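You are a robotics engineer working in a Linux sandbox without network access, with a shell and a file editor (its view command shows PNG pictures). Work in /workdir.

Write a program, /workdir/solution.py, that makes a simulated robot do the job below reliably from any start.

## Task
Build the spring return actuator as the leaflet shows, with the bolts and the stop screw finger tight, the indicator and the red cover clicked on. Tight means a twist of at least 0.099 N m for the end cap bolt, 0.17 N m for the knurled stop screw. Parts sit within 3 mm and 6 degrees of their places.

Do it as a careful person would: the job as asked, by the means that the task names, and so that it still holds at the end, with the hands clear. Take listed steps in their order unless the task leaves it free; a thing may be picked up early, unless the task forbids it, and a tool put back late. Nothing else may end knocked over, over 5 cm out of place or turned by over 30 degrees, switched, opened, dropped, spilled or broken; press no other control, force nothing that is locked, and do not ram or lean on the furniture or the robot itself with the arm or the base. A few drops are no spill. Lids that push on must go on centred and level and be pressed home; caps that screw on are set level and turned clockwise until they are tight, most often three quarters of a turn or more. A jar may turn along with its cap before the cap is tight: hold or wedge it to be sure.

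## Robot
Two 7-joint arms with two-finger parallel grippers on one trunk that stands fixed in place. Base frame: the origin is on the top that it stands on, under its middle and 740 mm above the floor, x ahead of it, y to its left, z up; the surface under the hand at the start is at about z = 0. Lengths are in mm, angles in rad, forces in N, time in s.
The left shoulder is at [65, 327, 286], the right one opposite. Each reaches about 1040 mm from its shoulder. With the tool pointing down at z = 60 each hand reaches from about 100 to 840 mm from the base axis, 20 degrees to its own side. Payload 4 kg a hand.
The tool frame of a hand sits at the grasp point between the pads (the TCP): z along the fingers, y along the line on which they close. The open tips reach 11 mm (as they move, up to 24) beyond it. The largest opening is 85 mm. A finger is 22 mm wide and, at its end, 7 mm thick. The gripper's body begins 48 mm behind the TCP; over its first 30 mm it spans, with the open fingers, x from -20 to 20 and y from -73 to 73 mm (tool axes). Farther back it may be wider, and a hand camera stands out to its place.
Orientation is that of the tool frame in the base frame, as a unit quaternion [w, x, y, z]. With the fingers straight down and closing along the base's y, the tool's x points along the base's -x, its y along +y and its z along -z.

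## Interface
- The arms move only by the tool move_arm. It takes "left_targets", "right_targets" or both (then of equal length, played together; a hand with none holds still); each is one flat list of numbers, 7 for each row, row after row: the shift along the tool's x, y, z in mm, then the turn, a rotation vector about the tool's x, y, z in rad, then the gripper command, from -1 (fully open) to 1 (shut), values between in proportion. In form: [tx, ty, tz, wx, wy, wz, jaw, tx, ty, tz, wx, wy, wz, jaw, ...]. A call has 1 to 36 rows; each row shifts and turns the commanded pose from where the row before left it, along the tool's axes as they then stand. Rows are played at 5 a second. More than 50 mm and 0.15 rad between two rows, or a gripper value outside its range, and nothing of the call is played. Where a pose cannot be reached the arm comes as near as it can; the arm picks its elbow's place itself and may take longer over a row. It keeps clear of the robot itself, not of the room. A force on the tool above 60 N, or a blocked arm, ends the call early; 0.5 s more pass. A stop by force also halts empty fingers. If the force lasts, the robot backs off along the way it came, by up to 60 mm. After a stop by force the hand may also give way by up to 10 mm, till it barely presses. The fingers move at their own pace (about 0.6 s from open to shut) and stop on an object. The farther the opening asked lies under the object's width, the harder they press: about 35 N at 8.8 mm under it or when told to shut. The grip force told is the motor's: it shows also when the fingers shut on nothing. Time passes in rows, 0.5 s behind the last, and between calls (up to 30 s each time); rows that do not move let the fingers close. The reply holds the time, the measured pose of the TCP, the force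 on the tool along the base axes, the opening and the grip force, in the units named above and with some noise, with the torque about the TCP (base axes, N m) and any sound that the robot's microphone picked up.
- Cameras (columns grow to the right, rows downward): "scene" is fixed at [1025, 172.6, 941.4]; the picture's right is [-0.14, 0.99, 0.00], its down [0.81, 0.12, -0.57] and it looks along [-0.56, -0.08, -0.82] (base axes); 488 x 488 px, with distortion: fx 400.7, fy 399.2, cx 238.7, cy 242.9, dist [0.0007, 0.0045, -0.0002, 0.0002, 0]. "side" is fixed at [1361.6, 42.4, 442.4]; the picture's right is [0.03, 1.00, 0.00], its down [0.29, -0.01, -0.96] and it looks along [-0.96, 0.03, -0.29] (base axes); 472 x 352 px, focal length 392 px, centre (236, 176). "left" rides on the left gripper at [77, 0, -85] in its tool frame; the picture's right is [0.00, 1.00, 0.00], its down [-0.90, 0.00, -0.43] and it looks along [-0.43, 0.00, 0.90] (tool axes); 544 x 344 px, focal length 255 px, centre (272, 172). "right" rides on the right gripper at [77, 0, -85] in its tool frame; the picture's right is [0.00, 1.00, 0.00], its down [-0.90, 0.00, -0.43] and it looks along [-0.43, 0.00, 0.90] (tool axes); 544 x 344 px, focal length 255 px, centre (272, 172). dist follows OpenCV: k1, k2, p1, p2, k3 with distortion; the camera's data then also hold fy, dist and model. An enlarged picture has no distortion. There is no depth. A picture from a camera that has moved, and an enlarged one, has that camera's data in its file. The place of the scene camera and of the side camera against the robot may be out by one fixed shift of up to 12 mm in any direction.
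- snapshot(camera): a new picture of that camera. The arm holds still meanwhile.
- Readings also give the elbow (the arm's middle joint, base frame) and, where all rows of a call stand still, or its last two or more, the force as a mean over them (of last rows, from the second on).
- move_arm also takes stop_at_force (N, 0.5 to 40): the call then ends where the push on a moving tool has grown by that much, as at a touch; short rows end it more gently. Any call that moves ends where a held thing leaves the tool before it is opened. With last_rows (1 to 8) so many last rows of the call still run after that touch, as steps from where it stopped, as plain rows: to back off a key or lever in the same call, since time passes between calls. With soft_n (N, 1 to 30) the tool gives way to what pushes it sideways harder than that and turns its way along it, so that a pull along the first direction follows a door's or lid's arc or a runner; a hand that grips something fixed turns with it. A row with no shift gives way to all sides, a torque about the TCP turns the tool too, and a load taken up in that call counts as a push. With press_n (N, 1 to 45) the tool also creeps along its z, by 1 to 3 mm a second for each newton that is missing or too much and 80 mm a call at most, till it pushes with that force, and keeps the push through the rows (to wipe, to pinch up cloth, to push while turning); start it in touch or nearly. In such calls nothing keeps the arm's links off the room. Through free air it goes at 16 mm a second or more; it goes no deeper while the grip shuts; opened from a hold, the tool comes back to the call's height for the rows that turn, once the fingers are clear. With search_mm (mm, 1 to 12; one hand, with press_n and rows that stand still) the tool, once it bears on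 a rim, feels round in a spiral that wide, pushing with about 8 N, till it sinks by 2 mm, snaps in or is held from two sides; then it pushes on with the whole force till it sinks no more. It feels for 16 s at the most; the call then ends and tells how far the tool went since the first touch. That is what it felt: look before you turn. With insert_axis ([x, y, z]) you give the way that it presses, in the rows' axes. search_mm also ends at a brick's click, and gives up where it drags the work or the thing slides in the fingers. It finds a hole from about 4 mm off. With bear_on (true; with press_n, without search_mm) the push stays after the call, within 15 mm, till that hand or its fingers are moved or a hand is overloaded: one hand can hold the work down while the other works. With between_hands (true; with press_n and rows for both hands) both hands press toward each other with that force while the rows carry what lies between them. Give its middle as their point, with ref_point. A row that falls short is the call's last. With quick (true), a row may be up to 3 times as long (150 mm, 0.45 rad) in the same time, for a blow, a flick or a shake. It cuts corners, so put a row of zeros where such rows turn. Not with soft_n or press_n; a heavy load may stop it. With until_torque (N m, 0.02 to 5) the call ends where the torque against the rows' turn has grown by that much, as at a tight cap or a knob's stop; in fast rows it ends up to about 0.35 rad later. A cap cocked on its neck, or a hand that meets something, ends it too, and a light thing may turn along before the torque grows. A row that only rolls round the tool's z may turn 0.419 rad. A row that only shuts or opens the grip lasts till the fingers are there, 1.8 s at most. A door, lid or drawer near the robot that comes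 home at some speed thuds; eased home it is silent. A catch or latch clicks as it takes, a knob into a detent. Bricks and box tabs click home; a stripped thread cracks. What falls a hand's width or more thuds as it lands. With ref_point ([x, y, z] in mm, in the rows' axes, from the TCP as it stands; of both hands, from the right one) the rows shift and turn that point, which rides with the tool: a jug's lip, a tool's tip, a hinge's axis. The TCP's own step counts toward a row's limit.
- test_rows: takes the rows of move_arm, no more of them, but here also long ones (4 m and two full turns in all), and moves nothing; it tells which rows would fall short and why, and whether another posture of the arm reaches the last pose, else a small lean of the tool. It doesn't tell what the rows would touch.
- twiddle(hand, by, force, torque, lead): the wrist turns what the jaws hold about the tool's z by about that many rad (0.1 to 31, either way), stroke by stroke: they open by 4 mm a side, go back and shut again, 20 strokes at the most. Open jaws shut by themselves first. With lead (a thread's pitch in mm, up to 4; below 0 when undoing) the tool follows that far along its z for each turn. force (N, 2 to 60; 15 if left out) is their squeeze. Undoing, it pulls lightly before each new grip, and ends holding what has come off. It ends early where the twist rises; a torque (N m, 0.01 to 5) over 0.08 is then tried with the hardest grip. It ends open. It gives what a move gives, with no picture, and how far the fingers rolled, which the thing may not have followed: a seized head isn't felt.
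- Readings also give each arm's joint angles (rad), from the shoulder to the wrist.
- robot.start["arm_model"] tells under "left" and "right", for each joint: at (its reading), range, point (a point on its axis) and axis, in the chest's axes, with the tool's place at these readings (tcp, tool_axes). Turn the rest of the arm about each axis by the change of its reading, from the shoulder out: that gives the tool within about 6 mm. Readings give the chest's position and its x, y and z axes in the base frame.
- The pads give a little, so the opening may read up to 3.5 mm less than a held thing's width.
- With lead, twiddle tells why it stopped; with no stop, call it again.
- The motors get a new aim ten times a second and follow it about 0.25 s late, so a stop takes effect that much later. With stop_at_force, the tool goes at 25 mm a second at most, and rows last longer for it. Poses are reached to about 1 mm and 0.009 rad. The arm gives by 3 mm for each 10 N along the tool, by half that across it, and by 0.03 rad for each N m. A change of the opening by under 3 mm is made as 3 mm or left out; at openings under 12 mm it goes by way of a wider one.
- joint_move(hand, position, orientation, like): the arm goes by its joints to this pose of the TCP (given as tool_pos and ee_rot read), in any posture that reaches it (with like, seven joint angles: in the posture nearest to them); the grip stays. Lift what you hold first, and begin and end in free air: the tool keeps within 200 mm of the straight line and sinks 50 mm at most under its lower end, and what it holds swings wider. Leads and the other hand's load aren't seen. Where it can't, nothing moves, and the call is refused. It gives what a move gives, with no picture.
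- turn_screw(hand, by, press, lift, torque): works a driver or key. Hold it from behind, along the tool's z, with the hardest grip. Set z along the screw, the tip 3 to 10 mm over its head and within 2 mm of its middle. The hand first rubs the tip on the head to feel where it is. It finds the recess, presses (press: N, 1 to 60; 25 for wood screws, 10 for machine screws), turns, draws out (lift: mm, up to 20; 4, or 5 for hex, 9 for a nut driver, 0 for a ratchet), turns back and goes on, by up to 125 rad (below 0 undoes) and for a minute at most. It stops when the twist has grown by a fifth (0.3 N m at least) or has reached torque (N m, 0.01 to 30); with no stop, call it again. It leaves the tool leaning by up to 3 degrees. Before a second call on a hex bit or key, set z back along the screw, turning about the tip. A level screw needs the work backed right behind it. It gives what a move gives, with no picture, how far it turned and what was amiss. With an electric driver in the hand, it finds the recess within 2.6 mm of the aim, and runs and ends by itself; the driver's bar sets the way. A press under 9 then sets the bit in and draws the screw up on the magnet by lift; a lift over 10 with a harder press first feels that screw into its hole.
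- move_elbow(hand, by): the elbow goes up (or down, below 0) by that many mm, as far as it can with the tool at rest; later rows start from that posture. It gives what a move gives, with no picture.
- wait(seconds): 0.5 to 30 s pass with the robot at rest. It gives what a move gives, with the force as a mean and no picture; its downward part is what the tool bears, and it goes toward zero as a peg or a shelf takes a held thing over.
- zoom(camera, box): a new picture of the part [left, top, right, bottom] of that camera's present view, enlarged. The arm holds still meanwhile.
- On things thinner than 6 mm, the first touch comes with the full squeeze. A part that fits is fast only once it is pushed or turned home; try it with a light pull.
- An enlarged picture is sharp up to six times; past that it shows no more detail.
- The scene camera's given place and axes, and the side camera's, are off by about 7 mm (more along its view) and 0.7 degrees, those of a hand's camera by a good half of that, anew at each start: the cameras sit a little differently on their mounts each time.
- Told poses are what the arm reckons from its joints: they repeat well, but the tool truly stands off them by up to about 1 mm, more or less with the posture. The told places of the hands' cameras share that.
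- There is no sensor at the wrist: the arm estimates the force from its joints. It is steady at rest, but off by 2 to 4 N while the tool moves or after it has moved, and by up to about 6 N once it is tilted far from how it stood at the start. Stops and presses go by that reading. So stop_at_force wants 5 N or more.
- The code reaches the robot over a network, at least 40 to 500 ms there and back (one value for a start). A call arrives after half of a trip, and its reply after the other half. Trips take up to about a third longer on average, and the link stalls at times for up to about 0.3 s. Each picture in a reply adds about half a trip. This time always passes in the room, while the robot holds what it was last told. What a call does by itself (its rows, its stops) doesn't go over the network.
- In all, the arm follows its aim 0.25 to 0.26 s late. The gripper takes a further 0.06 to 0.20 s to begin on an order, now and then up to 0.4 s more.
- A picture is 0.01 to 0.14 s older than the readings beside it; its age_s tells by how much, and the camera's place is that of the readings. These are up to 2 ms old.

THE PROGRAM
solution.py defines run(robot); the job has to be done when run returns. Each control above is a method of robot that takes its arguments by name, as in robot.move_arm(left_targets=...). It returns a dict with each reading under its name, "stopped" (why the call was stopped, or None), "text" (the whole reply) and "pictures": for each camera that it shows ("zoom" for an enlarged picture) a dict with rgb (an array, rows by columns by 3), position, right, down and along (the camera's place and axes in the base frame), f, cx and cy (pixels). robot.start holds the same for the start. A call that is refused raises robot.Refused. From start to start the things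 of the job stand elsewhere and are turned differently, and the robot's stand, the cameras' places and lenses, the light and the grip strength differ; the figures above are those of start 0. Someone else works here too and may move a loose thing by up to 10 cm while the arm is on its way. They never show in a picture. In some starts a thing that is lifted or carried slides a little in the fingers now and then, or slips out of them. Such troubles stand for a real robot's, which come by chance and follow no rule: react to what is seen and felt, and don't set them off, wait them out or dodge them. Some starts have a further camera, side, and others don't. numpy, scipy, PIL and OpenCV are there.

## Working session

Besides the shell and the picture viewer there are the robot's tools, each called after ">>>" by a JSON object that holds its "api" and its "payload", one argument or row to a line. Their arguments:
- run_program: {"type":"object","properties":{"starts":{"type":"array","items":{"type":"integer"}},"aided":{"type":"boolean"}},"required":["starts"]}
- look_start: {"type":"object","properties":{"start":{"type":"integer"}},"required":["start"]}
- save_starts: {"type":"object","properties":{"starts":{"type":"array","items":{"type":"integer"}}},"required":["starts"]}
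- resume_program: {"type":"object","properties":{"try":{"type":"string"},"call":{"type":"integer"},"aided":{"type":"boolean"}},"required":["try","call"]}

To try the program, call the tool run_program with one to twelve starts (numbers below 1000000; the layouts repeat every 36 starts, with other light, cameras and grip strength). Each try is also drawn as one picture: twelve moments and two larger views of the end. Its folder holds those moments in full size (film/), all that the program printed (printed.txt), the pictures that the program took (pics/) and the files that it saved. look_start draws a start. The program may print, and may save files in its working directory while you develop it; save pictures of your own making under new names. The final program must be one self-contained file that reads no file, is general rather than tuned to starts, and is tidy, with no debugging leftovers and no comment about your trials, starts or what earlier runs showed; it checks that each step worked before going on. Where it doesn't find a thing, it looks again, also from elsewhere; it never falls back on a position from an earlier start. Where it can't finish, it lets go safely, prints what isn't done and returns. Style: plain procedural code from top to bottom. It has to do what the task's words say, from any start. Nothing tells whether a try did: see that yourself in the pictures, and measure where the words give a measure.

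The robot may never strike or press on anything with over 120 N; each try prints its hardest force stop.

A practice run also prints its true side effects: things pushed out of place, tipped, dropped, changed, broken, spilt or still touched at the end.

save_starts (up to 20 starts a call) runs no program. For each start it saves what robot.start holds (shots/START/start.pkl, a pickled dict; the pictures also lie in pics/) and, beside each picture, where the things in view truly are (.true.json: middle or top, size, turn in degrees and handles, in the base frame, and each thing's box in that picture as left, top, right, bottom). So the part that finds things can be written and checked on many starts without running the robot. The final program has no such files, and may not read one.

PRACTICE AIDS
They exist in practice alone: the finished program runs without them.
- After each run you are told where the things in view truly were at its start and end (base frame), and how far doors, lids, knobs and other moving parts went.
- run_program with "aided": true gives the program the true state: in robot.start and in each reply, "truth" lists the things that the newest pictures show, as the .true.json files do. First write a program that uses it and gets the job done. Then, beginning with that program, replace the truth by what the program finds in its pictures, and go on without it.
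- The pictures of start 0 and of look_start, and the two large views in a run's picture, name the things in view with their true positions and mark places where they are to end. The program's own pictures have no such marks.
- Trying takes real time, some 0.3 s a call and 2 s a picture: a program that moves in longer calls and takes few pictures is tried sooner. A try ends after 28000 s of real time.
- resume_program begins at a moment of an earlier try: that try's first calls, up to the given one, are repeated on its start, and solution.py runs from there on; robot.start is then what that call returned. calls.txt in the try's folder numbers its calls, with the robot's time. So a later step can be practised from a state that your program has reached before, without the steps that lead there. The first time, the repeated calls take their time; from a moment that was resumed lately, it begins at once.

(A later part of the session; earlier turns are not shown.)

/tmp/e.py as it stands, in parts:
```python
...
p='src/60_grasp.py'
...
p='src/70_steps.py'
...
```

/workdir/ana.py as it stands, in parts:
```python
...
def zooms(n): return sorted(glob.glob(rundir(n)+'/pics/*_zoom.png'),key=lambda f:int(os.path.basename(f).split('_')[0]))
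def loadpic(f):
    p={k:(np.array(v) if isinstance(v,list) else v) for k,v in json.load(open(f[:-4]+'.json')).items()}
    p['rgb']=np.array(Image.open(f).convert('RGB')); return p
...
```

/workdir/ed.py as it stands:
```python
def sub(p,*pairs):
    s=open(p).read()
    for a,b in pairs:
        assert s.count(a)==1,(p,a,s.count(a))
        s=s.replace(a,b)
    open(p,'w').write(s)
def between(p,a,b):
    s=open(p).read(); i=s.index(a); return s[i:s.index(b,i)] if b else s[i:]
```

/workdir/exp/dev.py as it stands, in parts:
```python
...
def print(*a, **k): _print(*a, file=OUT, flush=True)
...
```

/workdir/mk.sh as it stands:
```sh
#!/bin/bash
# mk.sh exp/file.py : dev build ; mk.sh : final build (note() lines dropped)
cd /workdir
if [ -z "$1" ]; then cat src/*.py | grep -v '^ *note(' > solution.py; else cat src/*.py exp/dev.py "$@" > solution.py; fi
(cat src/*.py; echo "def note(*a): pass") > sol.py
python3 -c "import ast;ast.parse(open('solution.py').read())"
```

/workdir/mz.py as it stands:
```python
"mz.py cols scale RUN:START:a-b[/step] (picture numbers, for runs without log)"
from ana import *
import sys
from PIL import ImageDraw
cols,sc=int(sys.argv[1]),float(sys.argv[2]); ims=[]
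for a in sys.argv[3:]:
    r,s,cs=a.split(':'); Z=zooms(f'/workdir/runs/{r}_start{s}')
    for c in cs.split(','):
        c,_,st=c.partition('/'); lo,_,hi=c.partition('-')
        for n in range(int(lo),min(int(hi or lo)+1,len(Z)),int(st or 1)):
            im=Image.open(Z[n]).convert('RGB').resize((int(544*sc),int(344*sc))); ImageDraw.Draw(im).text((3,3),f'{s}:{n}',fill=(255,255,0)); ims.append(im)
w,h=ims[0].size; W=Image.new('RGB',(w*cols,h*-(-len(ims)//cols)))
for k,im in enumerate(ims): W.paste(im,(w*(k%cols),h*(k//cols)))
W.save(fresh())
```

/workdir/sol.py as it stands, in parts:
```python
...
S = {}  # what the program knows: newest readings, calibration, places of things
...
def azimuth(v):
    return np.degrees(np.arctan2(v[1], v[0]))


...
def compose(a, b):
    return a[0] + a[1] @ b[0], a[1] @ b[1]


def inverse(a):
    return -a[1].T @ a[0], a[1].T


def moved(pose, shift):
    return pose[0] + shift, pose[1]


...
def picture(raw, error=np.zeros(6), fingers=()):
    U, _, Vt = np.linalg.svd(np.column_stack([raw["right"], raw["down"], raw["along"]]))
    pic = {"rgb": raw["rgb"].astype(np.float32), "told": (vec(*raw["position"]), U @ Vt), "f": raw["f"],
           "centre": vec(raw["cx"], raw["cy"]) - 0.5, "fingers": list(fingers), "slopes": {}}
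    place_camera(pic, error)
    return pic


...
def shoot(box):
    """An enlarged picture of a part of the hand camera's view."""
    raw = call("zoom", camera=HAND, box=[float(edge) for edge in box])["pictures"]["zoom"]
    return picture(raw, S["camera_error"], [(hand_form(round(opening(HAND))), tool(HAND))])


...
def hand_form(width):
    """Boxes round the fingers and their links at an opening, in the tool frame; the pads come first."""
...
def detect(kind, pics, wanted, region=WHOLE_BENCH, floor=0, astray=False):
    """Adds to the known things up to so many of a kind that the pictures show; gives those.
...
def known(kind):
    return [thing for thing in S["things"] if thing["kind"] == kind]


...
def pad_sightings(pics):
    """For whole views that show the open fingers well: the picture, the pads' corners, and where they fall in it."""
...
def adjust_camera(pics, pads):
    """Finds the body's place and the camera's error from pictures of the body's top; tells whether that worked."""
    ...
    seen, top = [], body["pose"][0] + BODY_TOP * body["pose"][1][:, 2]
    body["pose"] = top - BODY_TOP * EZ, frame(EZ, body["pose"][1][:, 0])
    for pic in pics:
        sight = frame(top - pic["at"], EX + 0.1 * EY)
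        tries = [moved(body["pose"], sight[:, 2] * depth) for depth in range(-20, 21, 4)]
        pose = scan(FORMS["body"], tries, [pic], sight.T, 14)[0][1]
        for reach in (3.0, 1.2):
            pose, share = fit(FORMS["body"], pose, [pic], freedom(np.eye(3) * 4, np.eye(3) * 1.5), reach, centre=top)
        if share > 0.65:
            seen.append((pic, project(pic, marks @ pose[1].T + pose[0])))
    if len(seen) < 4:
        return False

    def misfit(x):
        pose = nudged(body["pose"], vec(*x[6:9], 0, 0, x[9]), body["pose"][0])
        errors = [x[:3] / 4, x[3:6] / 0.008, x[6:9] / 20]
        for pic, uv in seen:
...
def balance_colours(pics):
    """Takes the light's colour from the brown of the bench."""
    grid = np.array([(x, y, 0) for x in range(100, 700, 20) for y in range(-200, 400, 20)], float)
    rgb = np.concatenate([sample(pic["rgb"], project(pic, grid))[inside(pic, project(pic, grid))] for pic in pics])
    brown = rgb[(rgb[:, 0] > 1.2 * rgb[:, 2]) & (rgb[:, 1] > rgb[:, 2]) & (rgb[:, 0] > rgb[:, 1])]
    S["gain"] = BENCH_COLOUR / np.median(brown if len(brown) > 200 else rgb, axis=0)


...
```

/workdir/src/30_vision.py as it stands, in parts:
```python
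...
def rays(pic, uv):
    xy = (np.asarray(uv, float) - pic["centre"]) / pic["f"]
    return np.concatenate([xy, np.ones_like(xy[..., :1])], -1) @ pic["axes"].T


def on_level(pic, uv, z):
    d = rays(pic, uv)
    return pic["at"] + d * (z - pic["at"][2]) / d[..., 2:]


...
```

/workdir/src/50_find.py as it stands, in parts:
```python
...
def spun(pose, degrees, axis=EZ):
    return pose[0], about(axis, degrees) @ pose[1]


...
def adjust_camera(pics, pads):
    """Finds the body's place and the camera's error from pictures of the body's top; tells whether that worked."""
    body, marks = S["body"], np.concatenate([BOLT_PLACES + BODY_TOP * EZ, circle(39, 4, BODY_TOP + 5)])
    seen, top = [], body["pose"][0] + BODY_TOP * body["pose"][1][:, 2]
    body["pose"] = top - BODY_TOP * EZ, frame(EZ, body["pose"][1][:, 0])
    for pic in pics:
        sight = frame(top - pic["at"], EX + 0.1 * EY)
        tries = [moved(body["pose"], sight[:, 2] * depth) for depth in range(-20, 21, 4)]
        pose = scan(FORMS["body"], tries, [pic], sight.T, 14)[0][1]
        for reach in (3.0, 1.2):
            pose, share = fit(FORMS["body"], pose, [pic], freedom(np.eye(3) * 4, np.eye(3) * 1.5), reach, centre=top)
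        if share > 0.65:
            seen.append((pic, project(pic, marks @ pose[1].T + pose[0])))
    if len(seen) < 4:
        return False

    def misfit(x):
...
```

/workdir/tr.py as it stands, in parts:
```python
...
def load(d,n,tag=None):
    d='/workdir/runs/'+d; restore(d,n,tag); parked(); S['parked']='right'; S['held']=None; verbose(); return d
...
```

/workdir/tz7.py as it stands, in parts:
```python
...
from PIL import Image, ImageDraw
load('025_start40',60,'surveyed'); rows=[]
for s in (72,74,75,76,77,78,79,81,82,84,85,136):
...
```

View /workdir/v/a.png

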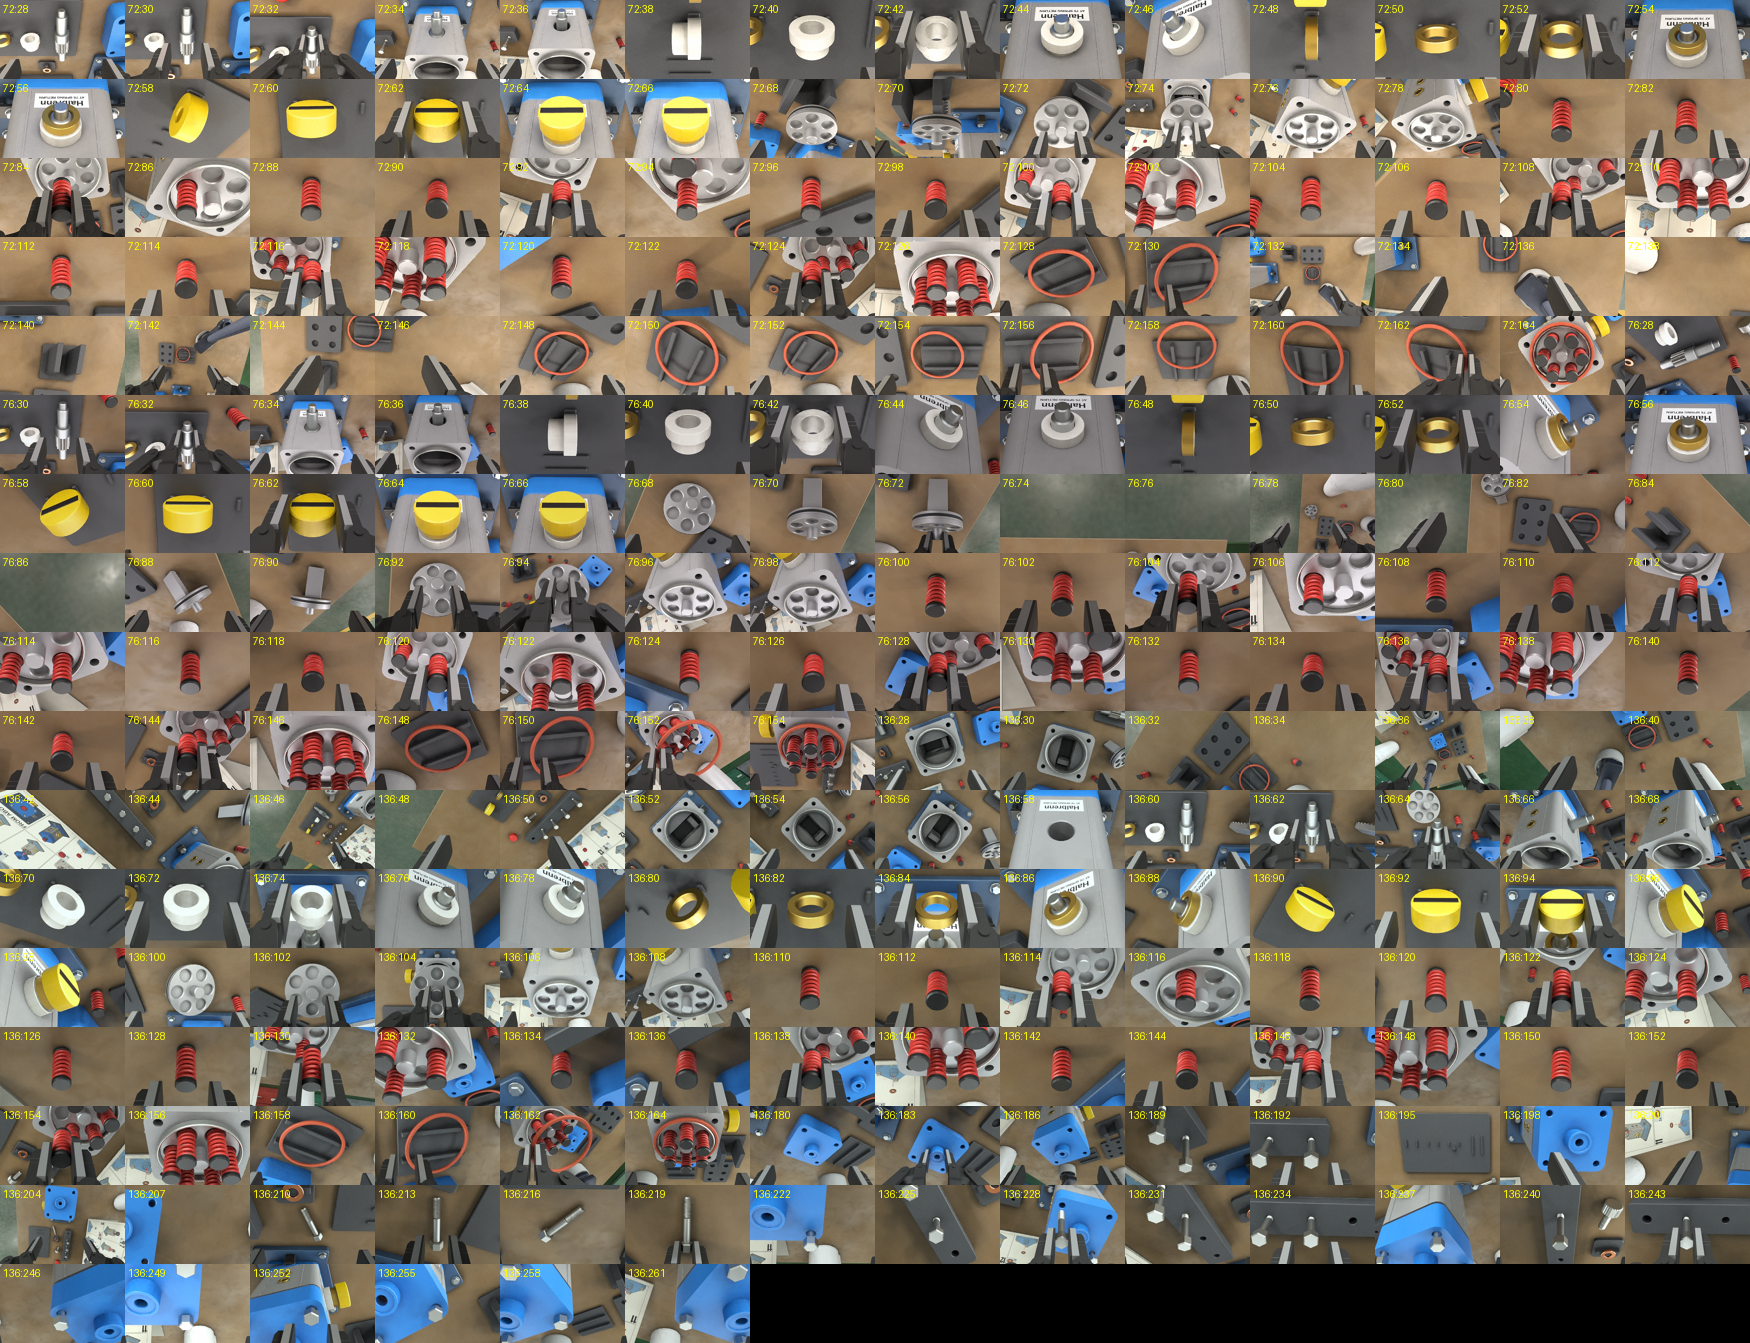

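```bash
cd /workdir; grep -n -A6 "def on_level" src/*.py; cat > tz8.py <<'EOF'
from tk import *
import sys,inspect as I
src=I.getsource(sol.adjust_camera).replace("        if share > 0.65:","        SH.append(round(share,2))\n        if share > 0.65:")
sol.SH=[]; exec(src,sol.__dict__)
def zp(d,k,width=85):
    raw=loadpic(zooms(d)[k]); p=picture(raw,S['camera_error']); T=compose(p['told'],inverse(S['view']['mount'])); p['fingers']=[(hand_form(width),T)]; return p
for name in sys.argv[1:]:
    d='/workdir/runs/'+name; load('025_start40',60,'surveyed'); sol.note=lambda *a:0
    S['things']=[]; S['camera_error']=np.zeros(6); S['bench']=0.0
    P=[zp(d,k) for k in (0,5,10,15)]; balance_colours(P); detect('body',P,1); S['body']=known('body')[0]; b0=S['body']['pose']
    pads=pad_sightings(P); C=[zp(d,k) for k in range(20,27)]; sol.SH.clear()
    ok=sol.adjust_camera(C,pads); a=list(sol.SH); sol.SH.clear(); ok2=ok and sol.adjust_camera(C,pads)
    print(name,b0[0].round(),round(azimuth(b0[1][:,0])),len(pads),ok,[float(x) for x in a],ok2,[float(x) for x in sol.SH],S['body']['pose'][0].round(1),flush=True)
EOF
L=$(ls runs | grep -E "^02[89]"); A=$(echo "$L" | awk 'NR%2==0'); B=$(echo "$L" | awk 'NR%2==1'); (OMP_NUM_THREADS=1 timeout 400 python3 tz8.py $A > /tmp/a.txt 2>&1 &  OMP_NUM_THREADS=1 timeout 400 python3 tz8.py $B > /tmp/b.txt 2>&1; wait); cat /tmp/a.txt /tmp/b.txt | grep -v "^ \|Error\|Trace"; python3 mz.py 4 0.8 029:136:0,20-22 029:72:150,151,155,156,160-163
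```

```text
src/30_vision.py:27:def on_level(pic, uv, z):
src/30_vision.py-28-    d = rays(pic, uv)
src/30_vision.py-29-    return pic["at"] + d * (z - pic["at"][2]) / d[..., 2:]
src/30_vision.py-30-
src/30_vision.py-31-
src/30_vision.py-32-def inside(pic, uv, margin=0):
src/30_vision.py-33-    height, width = pic["rgb"].shape[:2]
028_start21 [364. 201.   2.] 134 4 True [0.81, 0.73, 0.82, 0.73, 0.82, 0.7, 0.84] True [0.8, 0.73, 0.81, 0.73, 0.81, 0.69, 0.84] [364.8 201.4  -0.1]
028_start23 [296.  64.  -3.] 136 4 True [0.91, 0.78, 0.83, 0.83, 0.87, 0.79, 0.85] True [0.91, 0.79, 0.83, 0.83, 0.87, 0.79, 0.85] [294.5  60.4  -0.1]
028_start26 [371. 190.  -2.] 45 4 True [0.88, 0.77, 0.86, 0.78, 0.89, 0.35, 0.89] True [0.87, 0.77, 0.86, 0.78, 0.89, 0.8, 0.89] [364.1 201.5  -1. ]
028_start66 [364. 197.  -2.] 135 4 True [0.92, 0.92, 0.87, 0.89, 0.95, 0.92, 0.93] True [0.92, 0.92, 0.87, 0.89, 0.95, 0.92, 0.93] [363.5 200.7   0.1]
029_start136 [359. 135.  -0.] 50 4 False [0.6, 0.38, 0.58, 0.3, 0.48, 0.85, 0.91] False [] [358.7 135.9  -0. ]
029_start74 [365. 196.   0.] 47 4 True [0.87, 0.79, 0.77, 0.86, 0.95, 0.82, 0.85] True [0.87, 0.79, 0.77, 0.86, 0.95, 0.82, 0.84] [363.7 201.6  -0.2]
029_start76 [362. 130.  -0.] 44 4 True [0.89, 0.84, 0.82, 0.88, 0.92, 0.88, 0.89] True [0.89, 0.84, 0.82, 0.88, 0.92, 0.88, 0.89] [364.  131.8  -0.3]
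029_start78 [362. 129.  -3.] 135 4 True [0.9, 0.85, 0.83, 0.89, 0.9, 0.9, 0.97] True [0.9, 0.86, 0.83, 0.89, 0.9, 0.9, 0.97] [363.2 130.7  -0.4]
029_start81 [361. 198.  -1.] 135 4 True [0.89, 0.85, 0.84, 0.87, 0.91, 0.91, 0.95] True [0.89, 0.85, 0.84, 0.87, 0.91, 0.91, 0.95] [364.1 201.9  -0.9]
029_start84 [366. 204.   1.] 44 4 True [0.91, 0.89, 0.86, 0.91, 0.91, 0.9, 0.96] True [0.91, 0.89, 0.86, 0.91, 0.91, 0.9, 0.96] [363.1 201.7  -0.2]
028_start20 [363. 134.   1.] 45 4 True [0.86, 0.78, 0.75, 0.79, 0.89, 0.77, 0.84] True [0.85, 0.78, 0.75, 0.79, 0.89, 0.77, 0.84] [363.8 131.1   0.1]
028_start22 [404. 168.  -1.] 44 4 True [0.89, 0.84, 0.81, 0.87, 0.91, 0.88, 0.87] True [0.89, 0.84, 0.81, 0.87, 0.91, 0.88, 0.87] [399.8 165.7  -0.1]
028_start25 [367. 132.  -1.] 135 4 True [0.88, 0.81, 0.8, 0.87, 0.92, 0.84, 0.85] True [0.88, 0.81, 0.8, 0.87, 0.92, 0.84, 0.85] [364.  131.   -0.1]
028_start37 [362. 131.   1.] 45 4 True [0.88, 0.85, 0.82, 0.87, 0.92, 0.86, 0.92] True [0.88, 0.85, 0.82, 0.87, 0.92, 0.86, 0.92] [364.5 130.7  -0. ]
028_start68 [366. 132.  -2.] 45 4 True [0.91, 0.82, 0.82, 0.87, 0.9, 0.89, 0.91] True [0.91, 0.82, 0.82, 0.87, 0.9, 0.89, 0.91] [364.  131.2  -0.5]
029_start72 [365. 202.  -0.] 45 4 True [0.89, 0.85, 0.85, 0.88, 0.94, 0.91, 0.86] True [0.89, 0.85, 0.85, 0.88, 0.94, 0.91, 0.86] [363.7 201.   -0.2]
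029_start75 [402. 161.  -2.] 45 4 True [0.87, 0.83, 0.8, 0.85, 0.9, 0.88, 0.91] True [0.87, 0.83, 0.8, 0.85, 0.9, 0.88, 0.91] [400.  166.   -0.2]
029_start77 [363. 204.  -1.] 135 4 True [0.8, 0.72, 0.76, 0.76, 0.8, 0.7, 0.77] True [0.8, 0.72, 0.76, 0.76, 0.79, 0.7, 0.77] [364.9 201.2   0. ]
029_start79 [361. 131.   0.] 135 4 True [0.89, 0.84, 0.79, 0.88, 0.92, 0.88, 0.92] True [0.89, 0.84, 0.79, 0.88, 0.92, 0.88, 0.92] [363.3 131.   -0.1]
029_start82 [366. 132.   2.] 136 4 True [0.89, 0.81, 0.79, 0.85, 0.92, 0.84, 0.88] True [0.89, 0.81, 0.79, 0.85, 0.92, 0.84, 0.88] [364.4 131.5   0.6]
029_start85 [365. 128.  -1.] 45 4 True [0.9, 0.87, 0.76, 0.9, 0.93, 0.89, 0.95] True [0.9, 0.87, 0.76, 0.9, 0.93, 0.89, 0.95] [364.2 130.7  -0.4]
```

View /workdir/v/a.png

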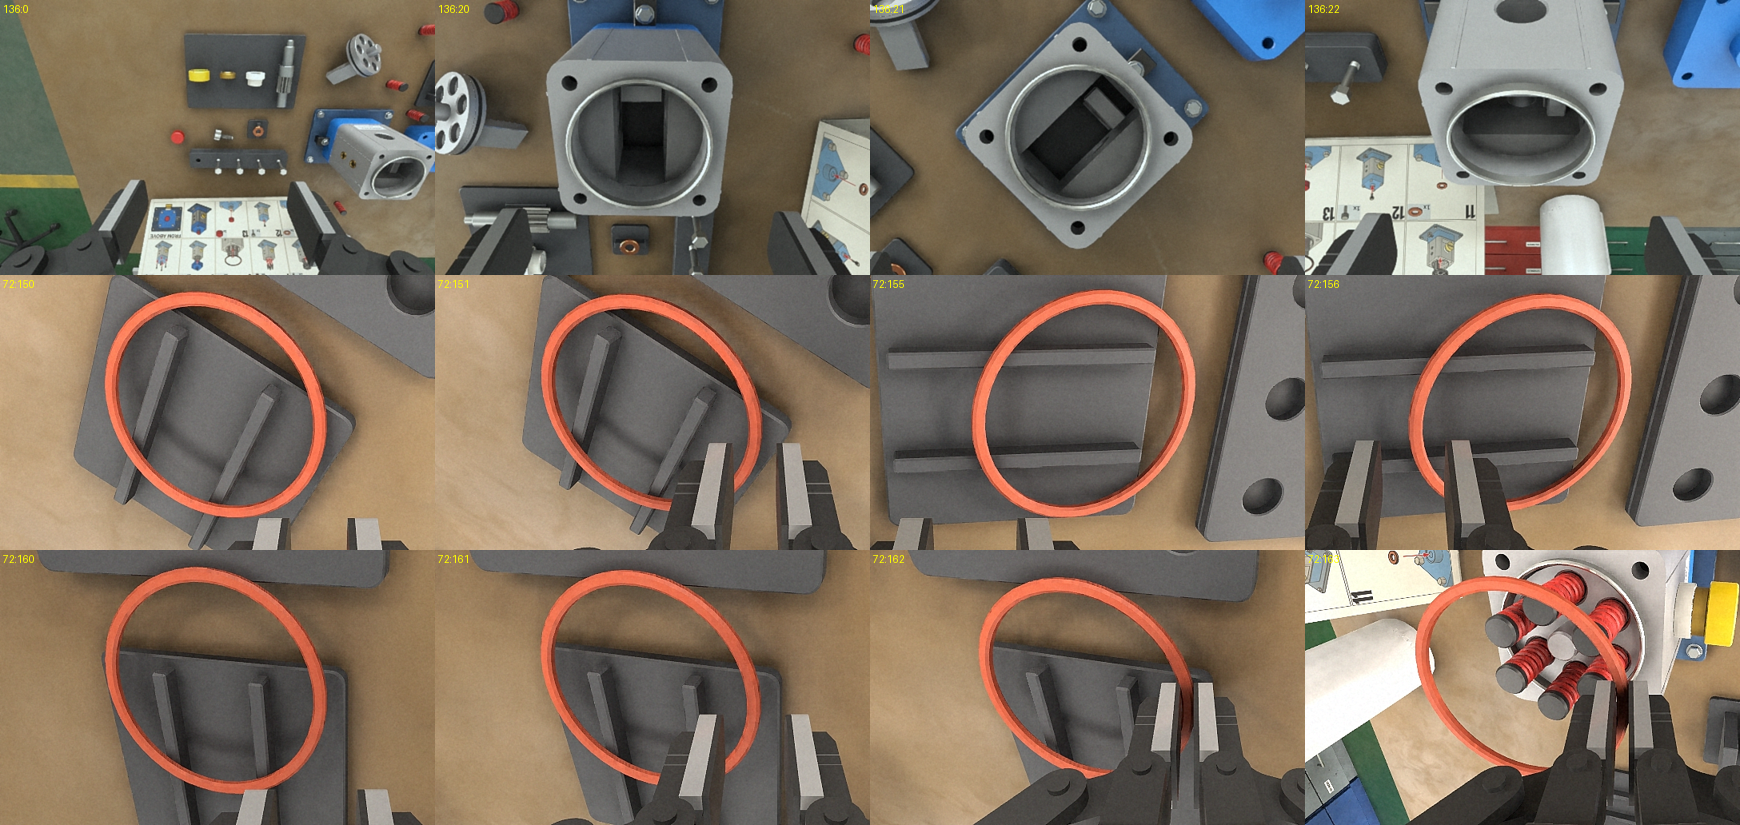

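```bash
cd /workdir; grep -n "rays(" src/*.py; sed -n 18,30p src/30_vision.py; grep -n -A32 "^def scan" src/30_vision.py; cat > /tmp/e1.py <<'EOF'
from ed import *
sub('src/50_find.py',('''        tries = [moved(body["pose"], sight[:, 2] * depth) for depth in range(-20, 21, 4)]
''','''        tries = [moved(spun(body["pose"], spin), sight[:, 2] * depth)
                 for depth in range(-20, 21, 4) for spin in range(-9, 10, 3)]
'''))
sub('src/30_vision.py',('''def on_level(pic, uv, z):
    d = rays(pic, uv)
    return pic["at"] + d * (z - pic["at"][2]) / d[..., 2:]


''',''))
EOF
PYTHONPATH=. python3 /tmp/e1.py; ./mk.sh /dev/null; cat >> ana.py <<'EOF'
EOF
L=$(ls runs | grep -E "^02[89]"); A=$(echo "$L" | awk 'NR%2==0'); B=$(echo "$L" | awk 'NR%2==1'); (OMP_NUM_THREADS=1 timeout 500 python3 tz8.py $A > /tmp/a.txt 2>&1 &  OMP_NUM_THREADS=1 timeout 500 python3 tz8.py $B > /tmp/b.txt 2>&1; wait); cat /tmp/a.txt /tmp/b.txt | grep -v "^ \|Trace"
```

```text
src/30_vision.py:22:def rays(pic, uv):
src/30_vision.py:28:    d = rays(pic, uv)
    Y = (X - pic["at"]) @ pic["axes"]
    return Y[..., :2] / np.maximum(Y[..., 2:], 1.0) * pic["f"] + pic["centre"]


def rays(pic, uv):
    xy = (np.asarray(uv, float) - pic["centre"]) / pic["f"]
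    return np.concatenate([xy, np.ones_like(xy[..., :1])], -1) @ pic["axes"].T


def on_level(pic, uv, z):
    d = rays(pic, uv)
    return pic["at"] + d * (z - pic["at"][2]) / d[..., 2:]

168:def scan(form, poses, pics, ways, reach, blockers=(), points_used=150):
169-    """Tries each pose at a grid of shifts along two ways; gives (score, pose) for each, best first."""
170-    step = max(0.8, reach / 8)
171-    side = np.arange(-np.ceil(reach / step), np.ceil(reach / step) + 1) * step
172-    shifts = (side[:, None, None] * ways[0] + side[None, :, None] * ways[1]).reshape(-1, 3)
173-    found = []
174-    for pose in poses:
175-        total, count = np.zeros(len(shifts)), 0
176-        for pic in pics:
177-            points, tangents = outline(form, pose, pic, blockers)
178-            if len(points) < 8:
179-                continue
180-            keep = np.unique(np.linspace(0, len(points) - 1, points_used).astype(int))
181-            _, normal, scale = traced(pic, pose, points[keep], tangents[keep])
182-            uv = project(pic, points[keep] @ pose[1].T + pose[0] + shifts[:, None])
183-            score = agreement(pic, uv, normal, np.clip(0.45 * step * np.median(scale), 1, 5)) * inside(pic, uv)
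184-            total, count = total + score.mean(1) * len(points), count + len(points)
185-        found.append((total.max() / max(count, 1), moved(pose, shifts[total.argmax()])))
186-    return sorted(found, key=lambda entry: -entry[0])
187-
188-
189-def likeness(rgb, colour):
190-    """From 0 to 1: how much pixels look like one of the COLOURS."""
191-    a, b, tolerance, least, most = COLOURS[colour]
192-    logs = np.log(rgb * S["gain"].astype(np.float32) + 8)
193-    off = ((np.clip(logs[..., ::2] - logs[..., 1:2], -1, 1) - np.float32([a, b])) ** 2).sum(-1)
194-    bright = np.log(np.exp(logs).mean(-1) / 128)
195-    in_range = np.clip(0.5 + 4 * np.minimum(bright - least, most - bright), 0, 1)
196-    return np.exp(-0.5 * (off / tolerance ** 2) ** 2) * in_range
197-
198-
199-def silhouette(pic, solids):
200-    """Where the solids, each a (form, pose), fall in a picture."""
028_start21 [364. 201.   2.] 134 4 True [0.81, 0.73, 0.82, 0.73, 0.82, 0.7, 0.84] True [0.8, 0.73, 0.81, 0.73, 0.81, 0.69, 0.84] [364.8 201.4  -0.1]
028_start23 [296.  64.  -3.] 136 4 True [0.91, 0.78, 0.83, 0.83, 0.87, 0.79, 0.85] True [0.91, 0.79, 0.83, 0.83, 0.87, 0.79, 0.85] [294.5  60.4  -0.1]
028_start26 [371. 190.  -2.] 45 4 True [0.88, 0.77, 0.86, 0.78, 0.89, 0.35, 0.89] True [0.87, 0.77, 0.86, 0.78, 0.89, 0.8, 0.89] [364.1 201.5  -1. ]
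028_start66 [364. 197.  -2.] 135 4 True [0.92, 0.92, 0.87, 0.89, 0.95, 0.92, 0.93] True [0.92, 0.92, 0.87, 0.89, 0.95, 0.92, 0.93] [363.5 200.7   0.1]
029_start136 [359. 135.  -0.] 50 4 True [0.9, 0.81, 0.78, 0.85, 0.9, 0.85, 0.91] True [0.9, 0.81, 0.78, 0.85, 0.9, 0.85, 0.91] [363.9 130.4  -0.2]
029_start74 [365. 196.   0.] 47 4 True [0.87, 0.79, 0.77, 0.86, 0.95, 0.82, 0.85] True [0.87, 0.79, 0.77, 0.86, 0.95, 0.82, 0.85] [363.7 201.6  -0.2]
029_start76 [362. 130.  -0.] 44 4 True [0.89, 0.84, 0.82, 0.88, 0.92, 0.88, 0.89] True [0.89, 0.84, 0.82, 0.88, 0.92, 0.88, 0.89] [364.  131.8  -0.3]
029_start78 [362. 129.  -3.] 135 4 True [0.9, 0.85, 0.83, 0.89, 0.9, 0.9, 0.97] True [0.9, 0.86, 0.83, 0.89, 0.9, 0.9, 0.97] [363.2 130.7  -0.4]
029_start81 [361. 198.  -1.] 135 4 True [0.89, 0.85, 0.84, 0.87, 0.91, 0.91, 0.95] True [0.89, 0.85, 0.84, 0.87, 0.91, 0.91, 0.95] [364.1 201.9  -0.9]
029_start84 [366. 204.   1.] 44 4 True [0.91, 0.89, 0.86, 0.91, 0.91, 0.9, 0.96] True [0.91, 0.89, 0.86, 0.91, 0.91, 0.9, 0.96] [363.1 201.7  -0.2]
028_start20 [363. 134.   1.] 45 4 True [0.86, 0.78, 0.75, 0.79, 0.89, 0.77, 0.84] True [0.85, 0.78, 0.75, 0.79, 0.89, 0.77, 0.84] [363.8 131.1   0.1]
028_start22 [404. 168.  -1.] 44 4 True [0.89, 0.84, 0.81, 0.87, 0.91, 0.88, 0.87] True [0.89, 0.84, 0.81, 0.87, 0.91, 0.88, 0.87] [399.8 165.7  -0.1]
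028_start25 [367. 132.  -1.] 135 4 True [0.88, 0.81, 0.8, 0.87, 0.92, 0.84, 0.85] True [0.88, 0.81, 0.8, 0.87, 0.92, 0.84, 0.85] [364.  131.   -0.1]
028_start37 [362. 131.   1.] 45 4 True [0.88, 0.85, 0.82, 0.87, 0.92, 0.86, 0.92] True [0.88, 0.85, 0.82, 0.87, 0.92, 0.86, 0.92] [364.5 130.7  -0. ]
028_start68 [366. 132.  -2.] 45 4 True [0.91, 0.82, 0.82, 0.87, 0.9, 0.89, 0.91] True [0.91, 0.82, 0.82, 0.87, 0.9, 0.89, 0.91] [364.  131.2  -0.5]
029_start72 [365. 202.  -0.] 45 4 True [0.89, 0.85, 0.85, 0.88, 0.94, 0.91, 0.86] True [0.89, 0.85, 0.85, 0.88, 0.94, 0.91, 0.86] [363.7 201.   -0.2]
029_start75 [402. 161.  -2.] 45 4 True [0.87, 0.83, 0.8, 0.85, 0.9, 0.88, 0.91] True [0.87, 0.83, 0.8, 0.85, 0.9, 0.88, 0.91] [400.  166.   -0.2]
029_start77 [363. 204.  -1.] 135 4 True [0.8, 0.72, 0.76, 0.76, 0.8, 0.7, 0.77] True [0.8, 0.72, 0.76, 0.76, 0.79, 0.7, 0.77] [364.9 201.2   0. ]
029_start79 [361. 131.   0.] 135 4 True [0.89, 0.84, 0.79, 0.88, 0.92, 0.88, 0.92] True [0.89, 0.84, 0.79, 0.88, 0.92, 0.88, 0.92] [363.3 131.   -0.1]
029_start82 [366. 132.   2.] 136 4 True [0.89, 0.81, 0.79, 0.85, 0.92, 0.84, 0.88] True [0.89, 0.81, 0.79, 0.85, 0.92, 0.84, 0.88] [364.4 131.5   0.6]
029_start85 [365. 128.  -1.] 45 4 True [0.9, 0.87, 0.76, 0.9, 0.93, 0.89, 0.95] True [0.9, 0.87, 0.76, 0.9, 0.93, 0.89, 0.95] [364.2 130.7  -0.4]
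```

```bash
cd /workdir; cat > /tmp/e1.py <<'EOF'
from ed import *
sub('src/30_vision.py',('''def rays(pic, uv):
    xy = (np.asarray(uv, float) - pic["centre"]) / pic["f"]
    return np.concatenate([xy, np.ones_like(xy[..., :1])], -1) @ pic["axes"].T


''',''))
EOF
PYTHONPATH=. python3 /tmp/e1.py; ./mk.sh; awk 'length>120' solution.py | wc -l; diff keep_final_C.py solution.py; python3 - <<'EOF'
import ast,re,builtins
s=open('solution.py').read(); t=ast.parse(s)
names=[n.name for n in t.body if isinstance(n,(ast.FunctionDef,ast.ClassDef))]+[x.id for n in t.body if isinstance(n,ast.Assign) for y in n.targets for x in ast.walk(y) if isinstance(x,ast.Name)]
loads={n.id for n in ast.walk(t) if isinstance(n,ast.Name) and isinstance(n.ctx,ast.Load)}
stores={n.id for n in ast.walk(t) if isinstance(n,ast.Name) and not isinstance(n.ctx,ast.Load)}|{a.arg for a in ast.walk(t) if isinstance(a,ast.arg)}|{n.name for n in ast.walk(t) if isinstance(n,(ast.FunctionDef,ast.ClassDef,ast.ExceptHandler))}|{a.asname or a.name for a in ast.walk(t) if isinstance(a,ast.alias)}
print('unused:',[n for n in names if n not in loads],'undefined:',loads-stores-set(dir(builtins)))
EOF
python3 -c "import solution"; cp solution.py keep_final_D.py; rm -rf bak/src_D; cp -r src bak/src_D
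```

```text
0
464,473d463
< def rays(pic, uv):
<     xy = (np.asarray(uv, float) - pic["centre"]) / pic["f"]
<     return np.concatenate([xy, np.ones_like(xy[..., :1])], -1) @ pic["axes"].T
< 
< 
< def on_level(pic, uv, z):
<     d = rays(pic, uv)
<     return pic["at"] + d * (z - pic["at"][2]) / d[..., 2:]
< 
< 
1138c1128,1129
<         tries = [moved(body["pose"], sight[:, 2] * depth) for depth in range(-20, 21, 4)]
---
>         tries = [moved(spun(body["pose"], spin), sight[:, 2] * depth)
>                  for depth in range(-20, 21, 4) for spin in range(-9, 10, 3)]
unused: ['run'] undefined: set()
```

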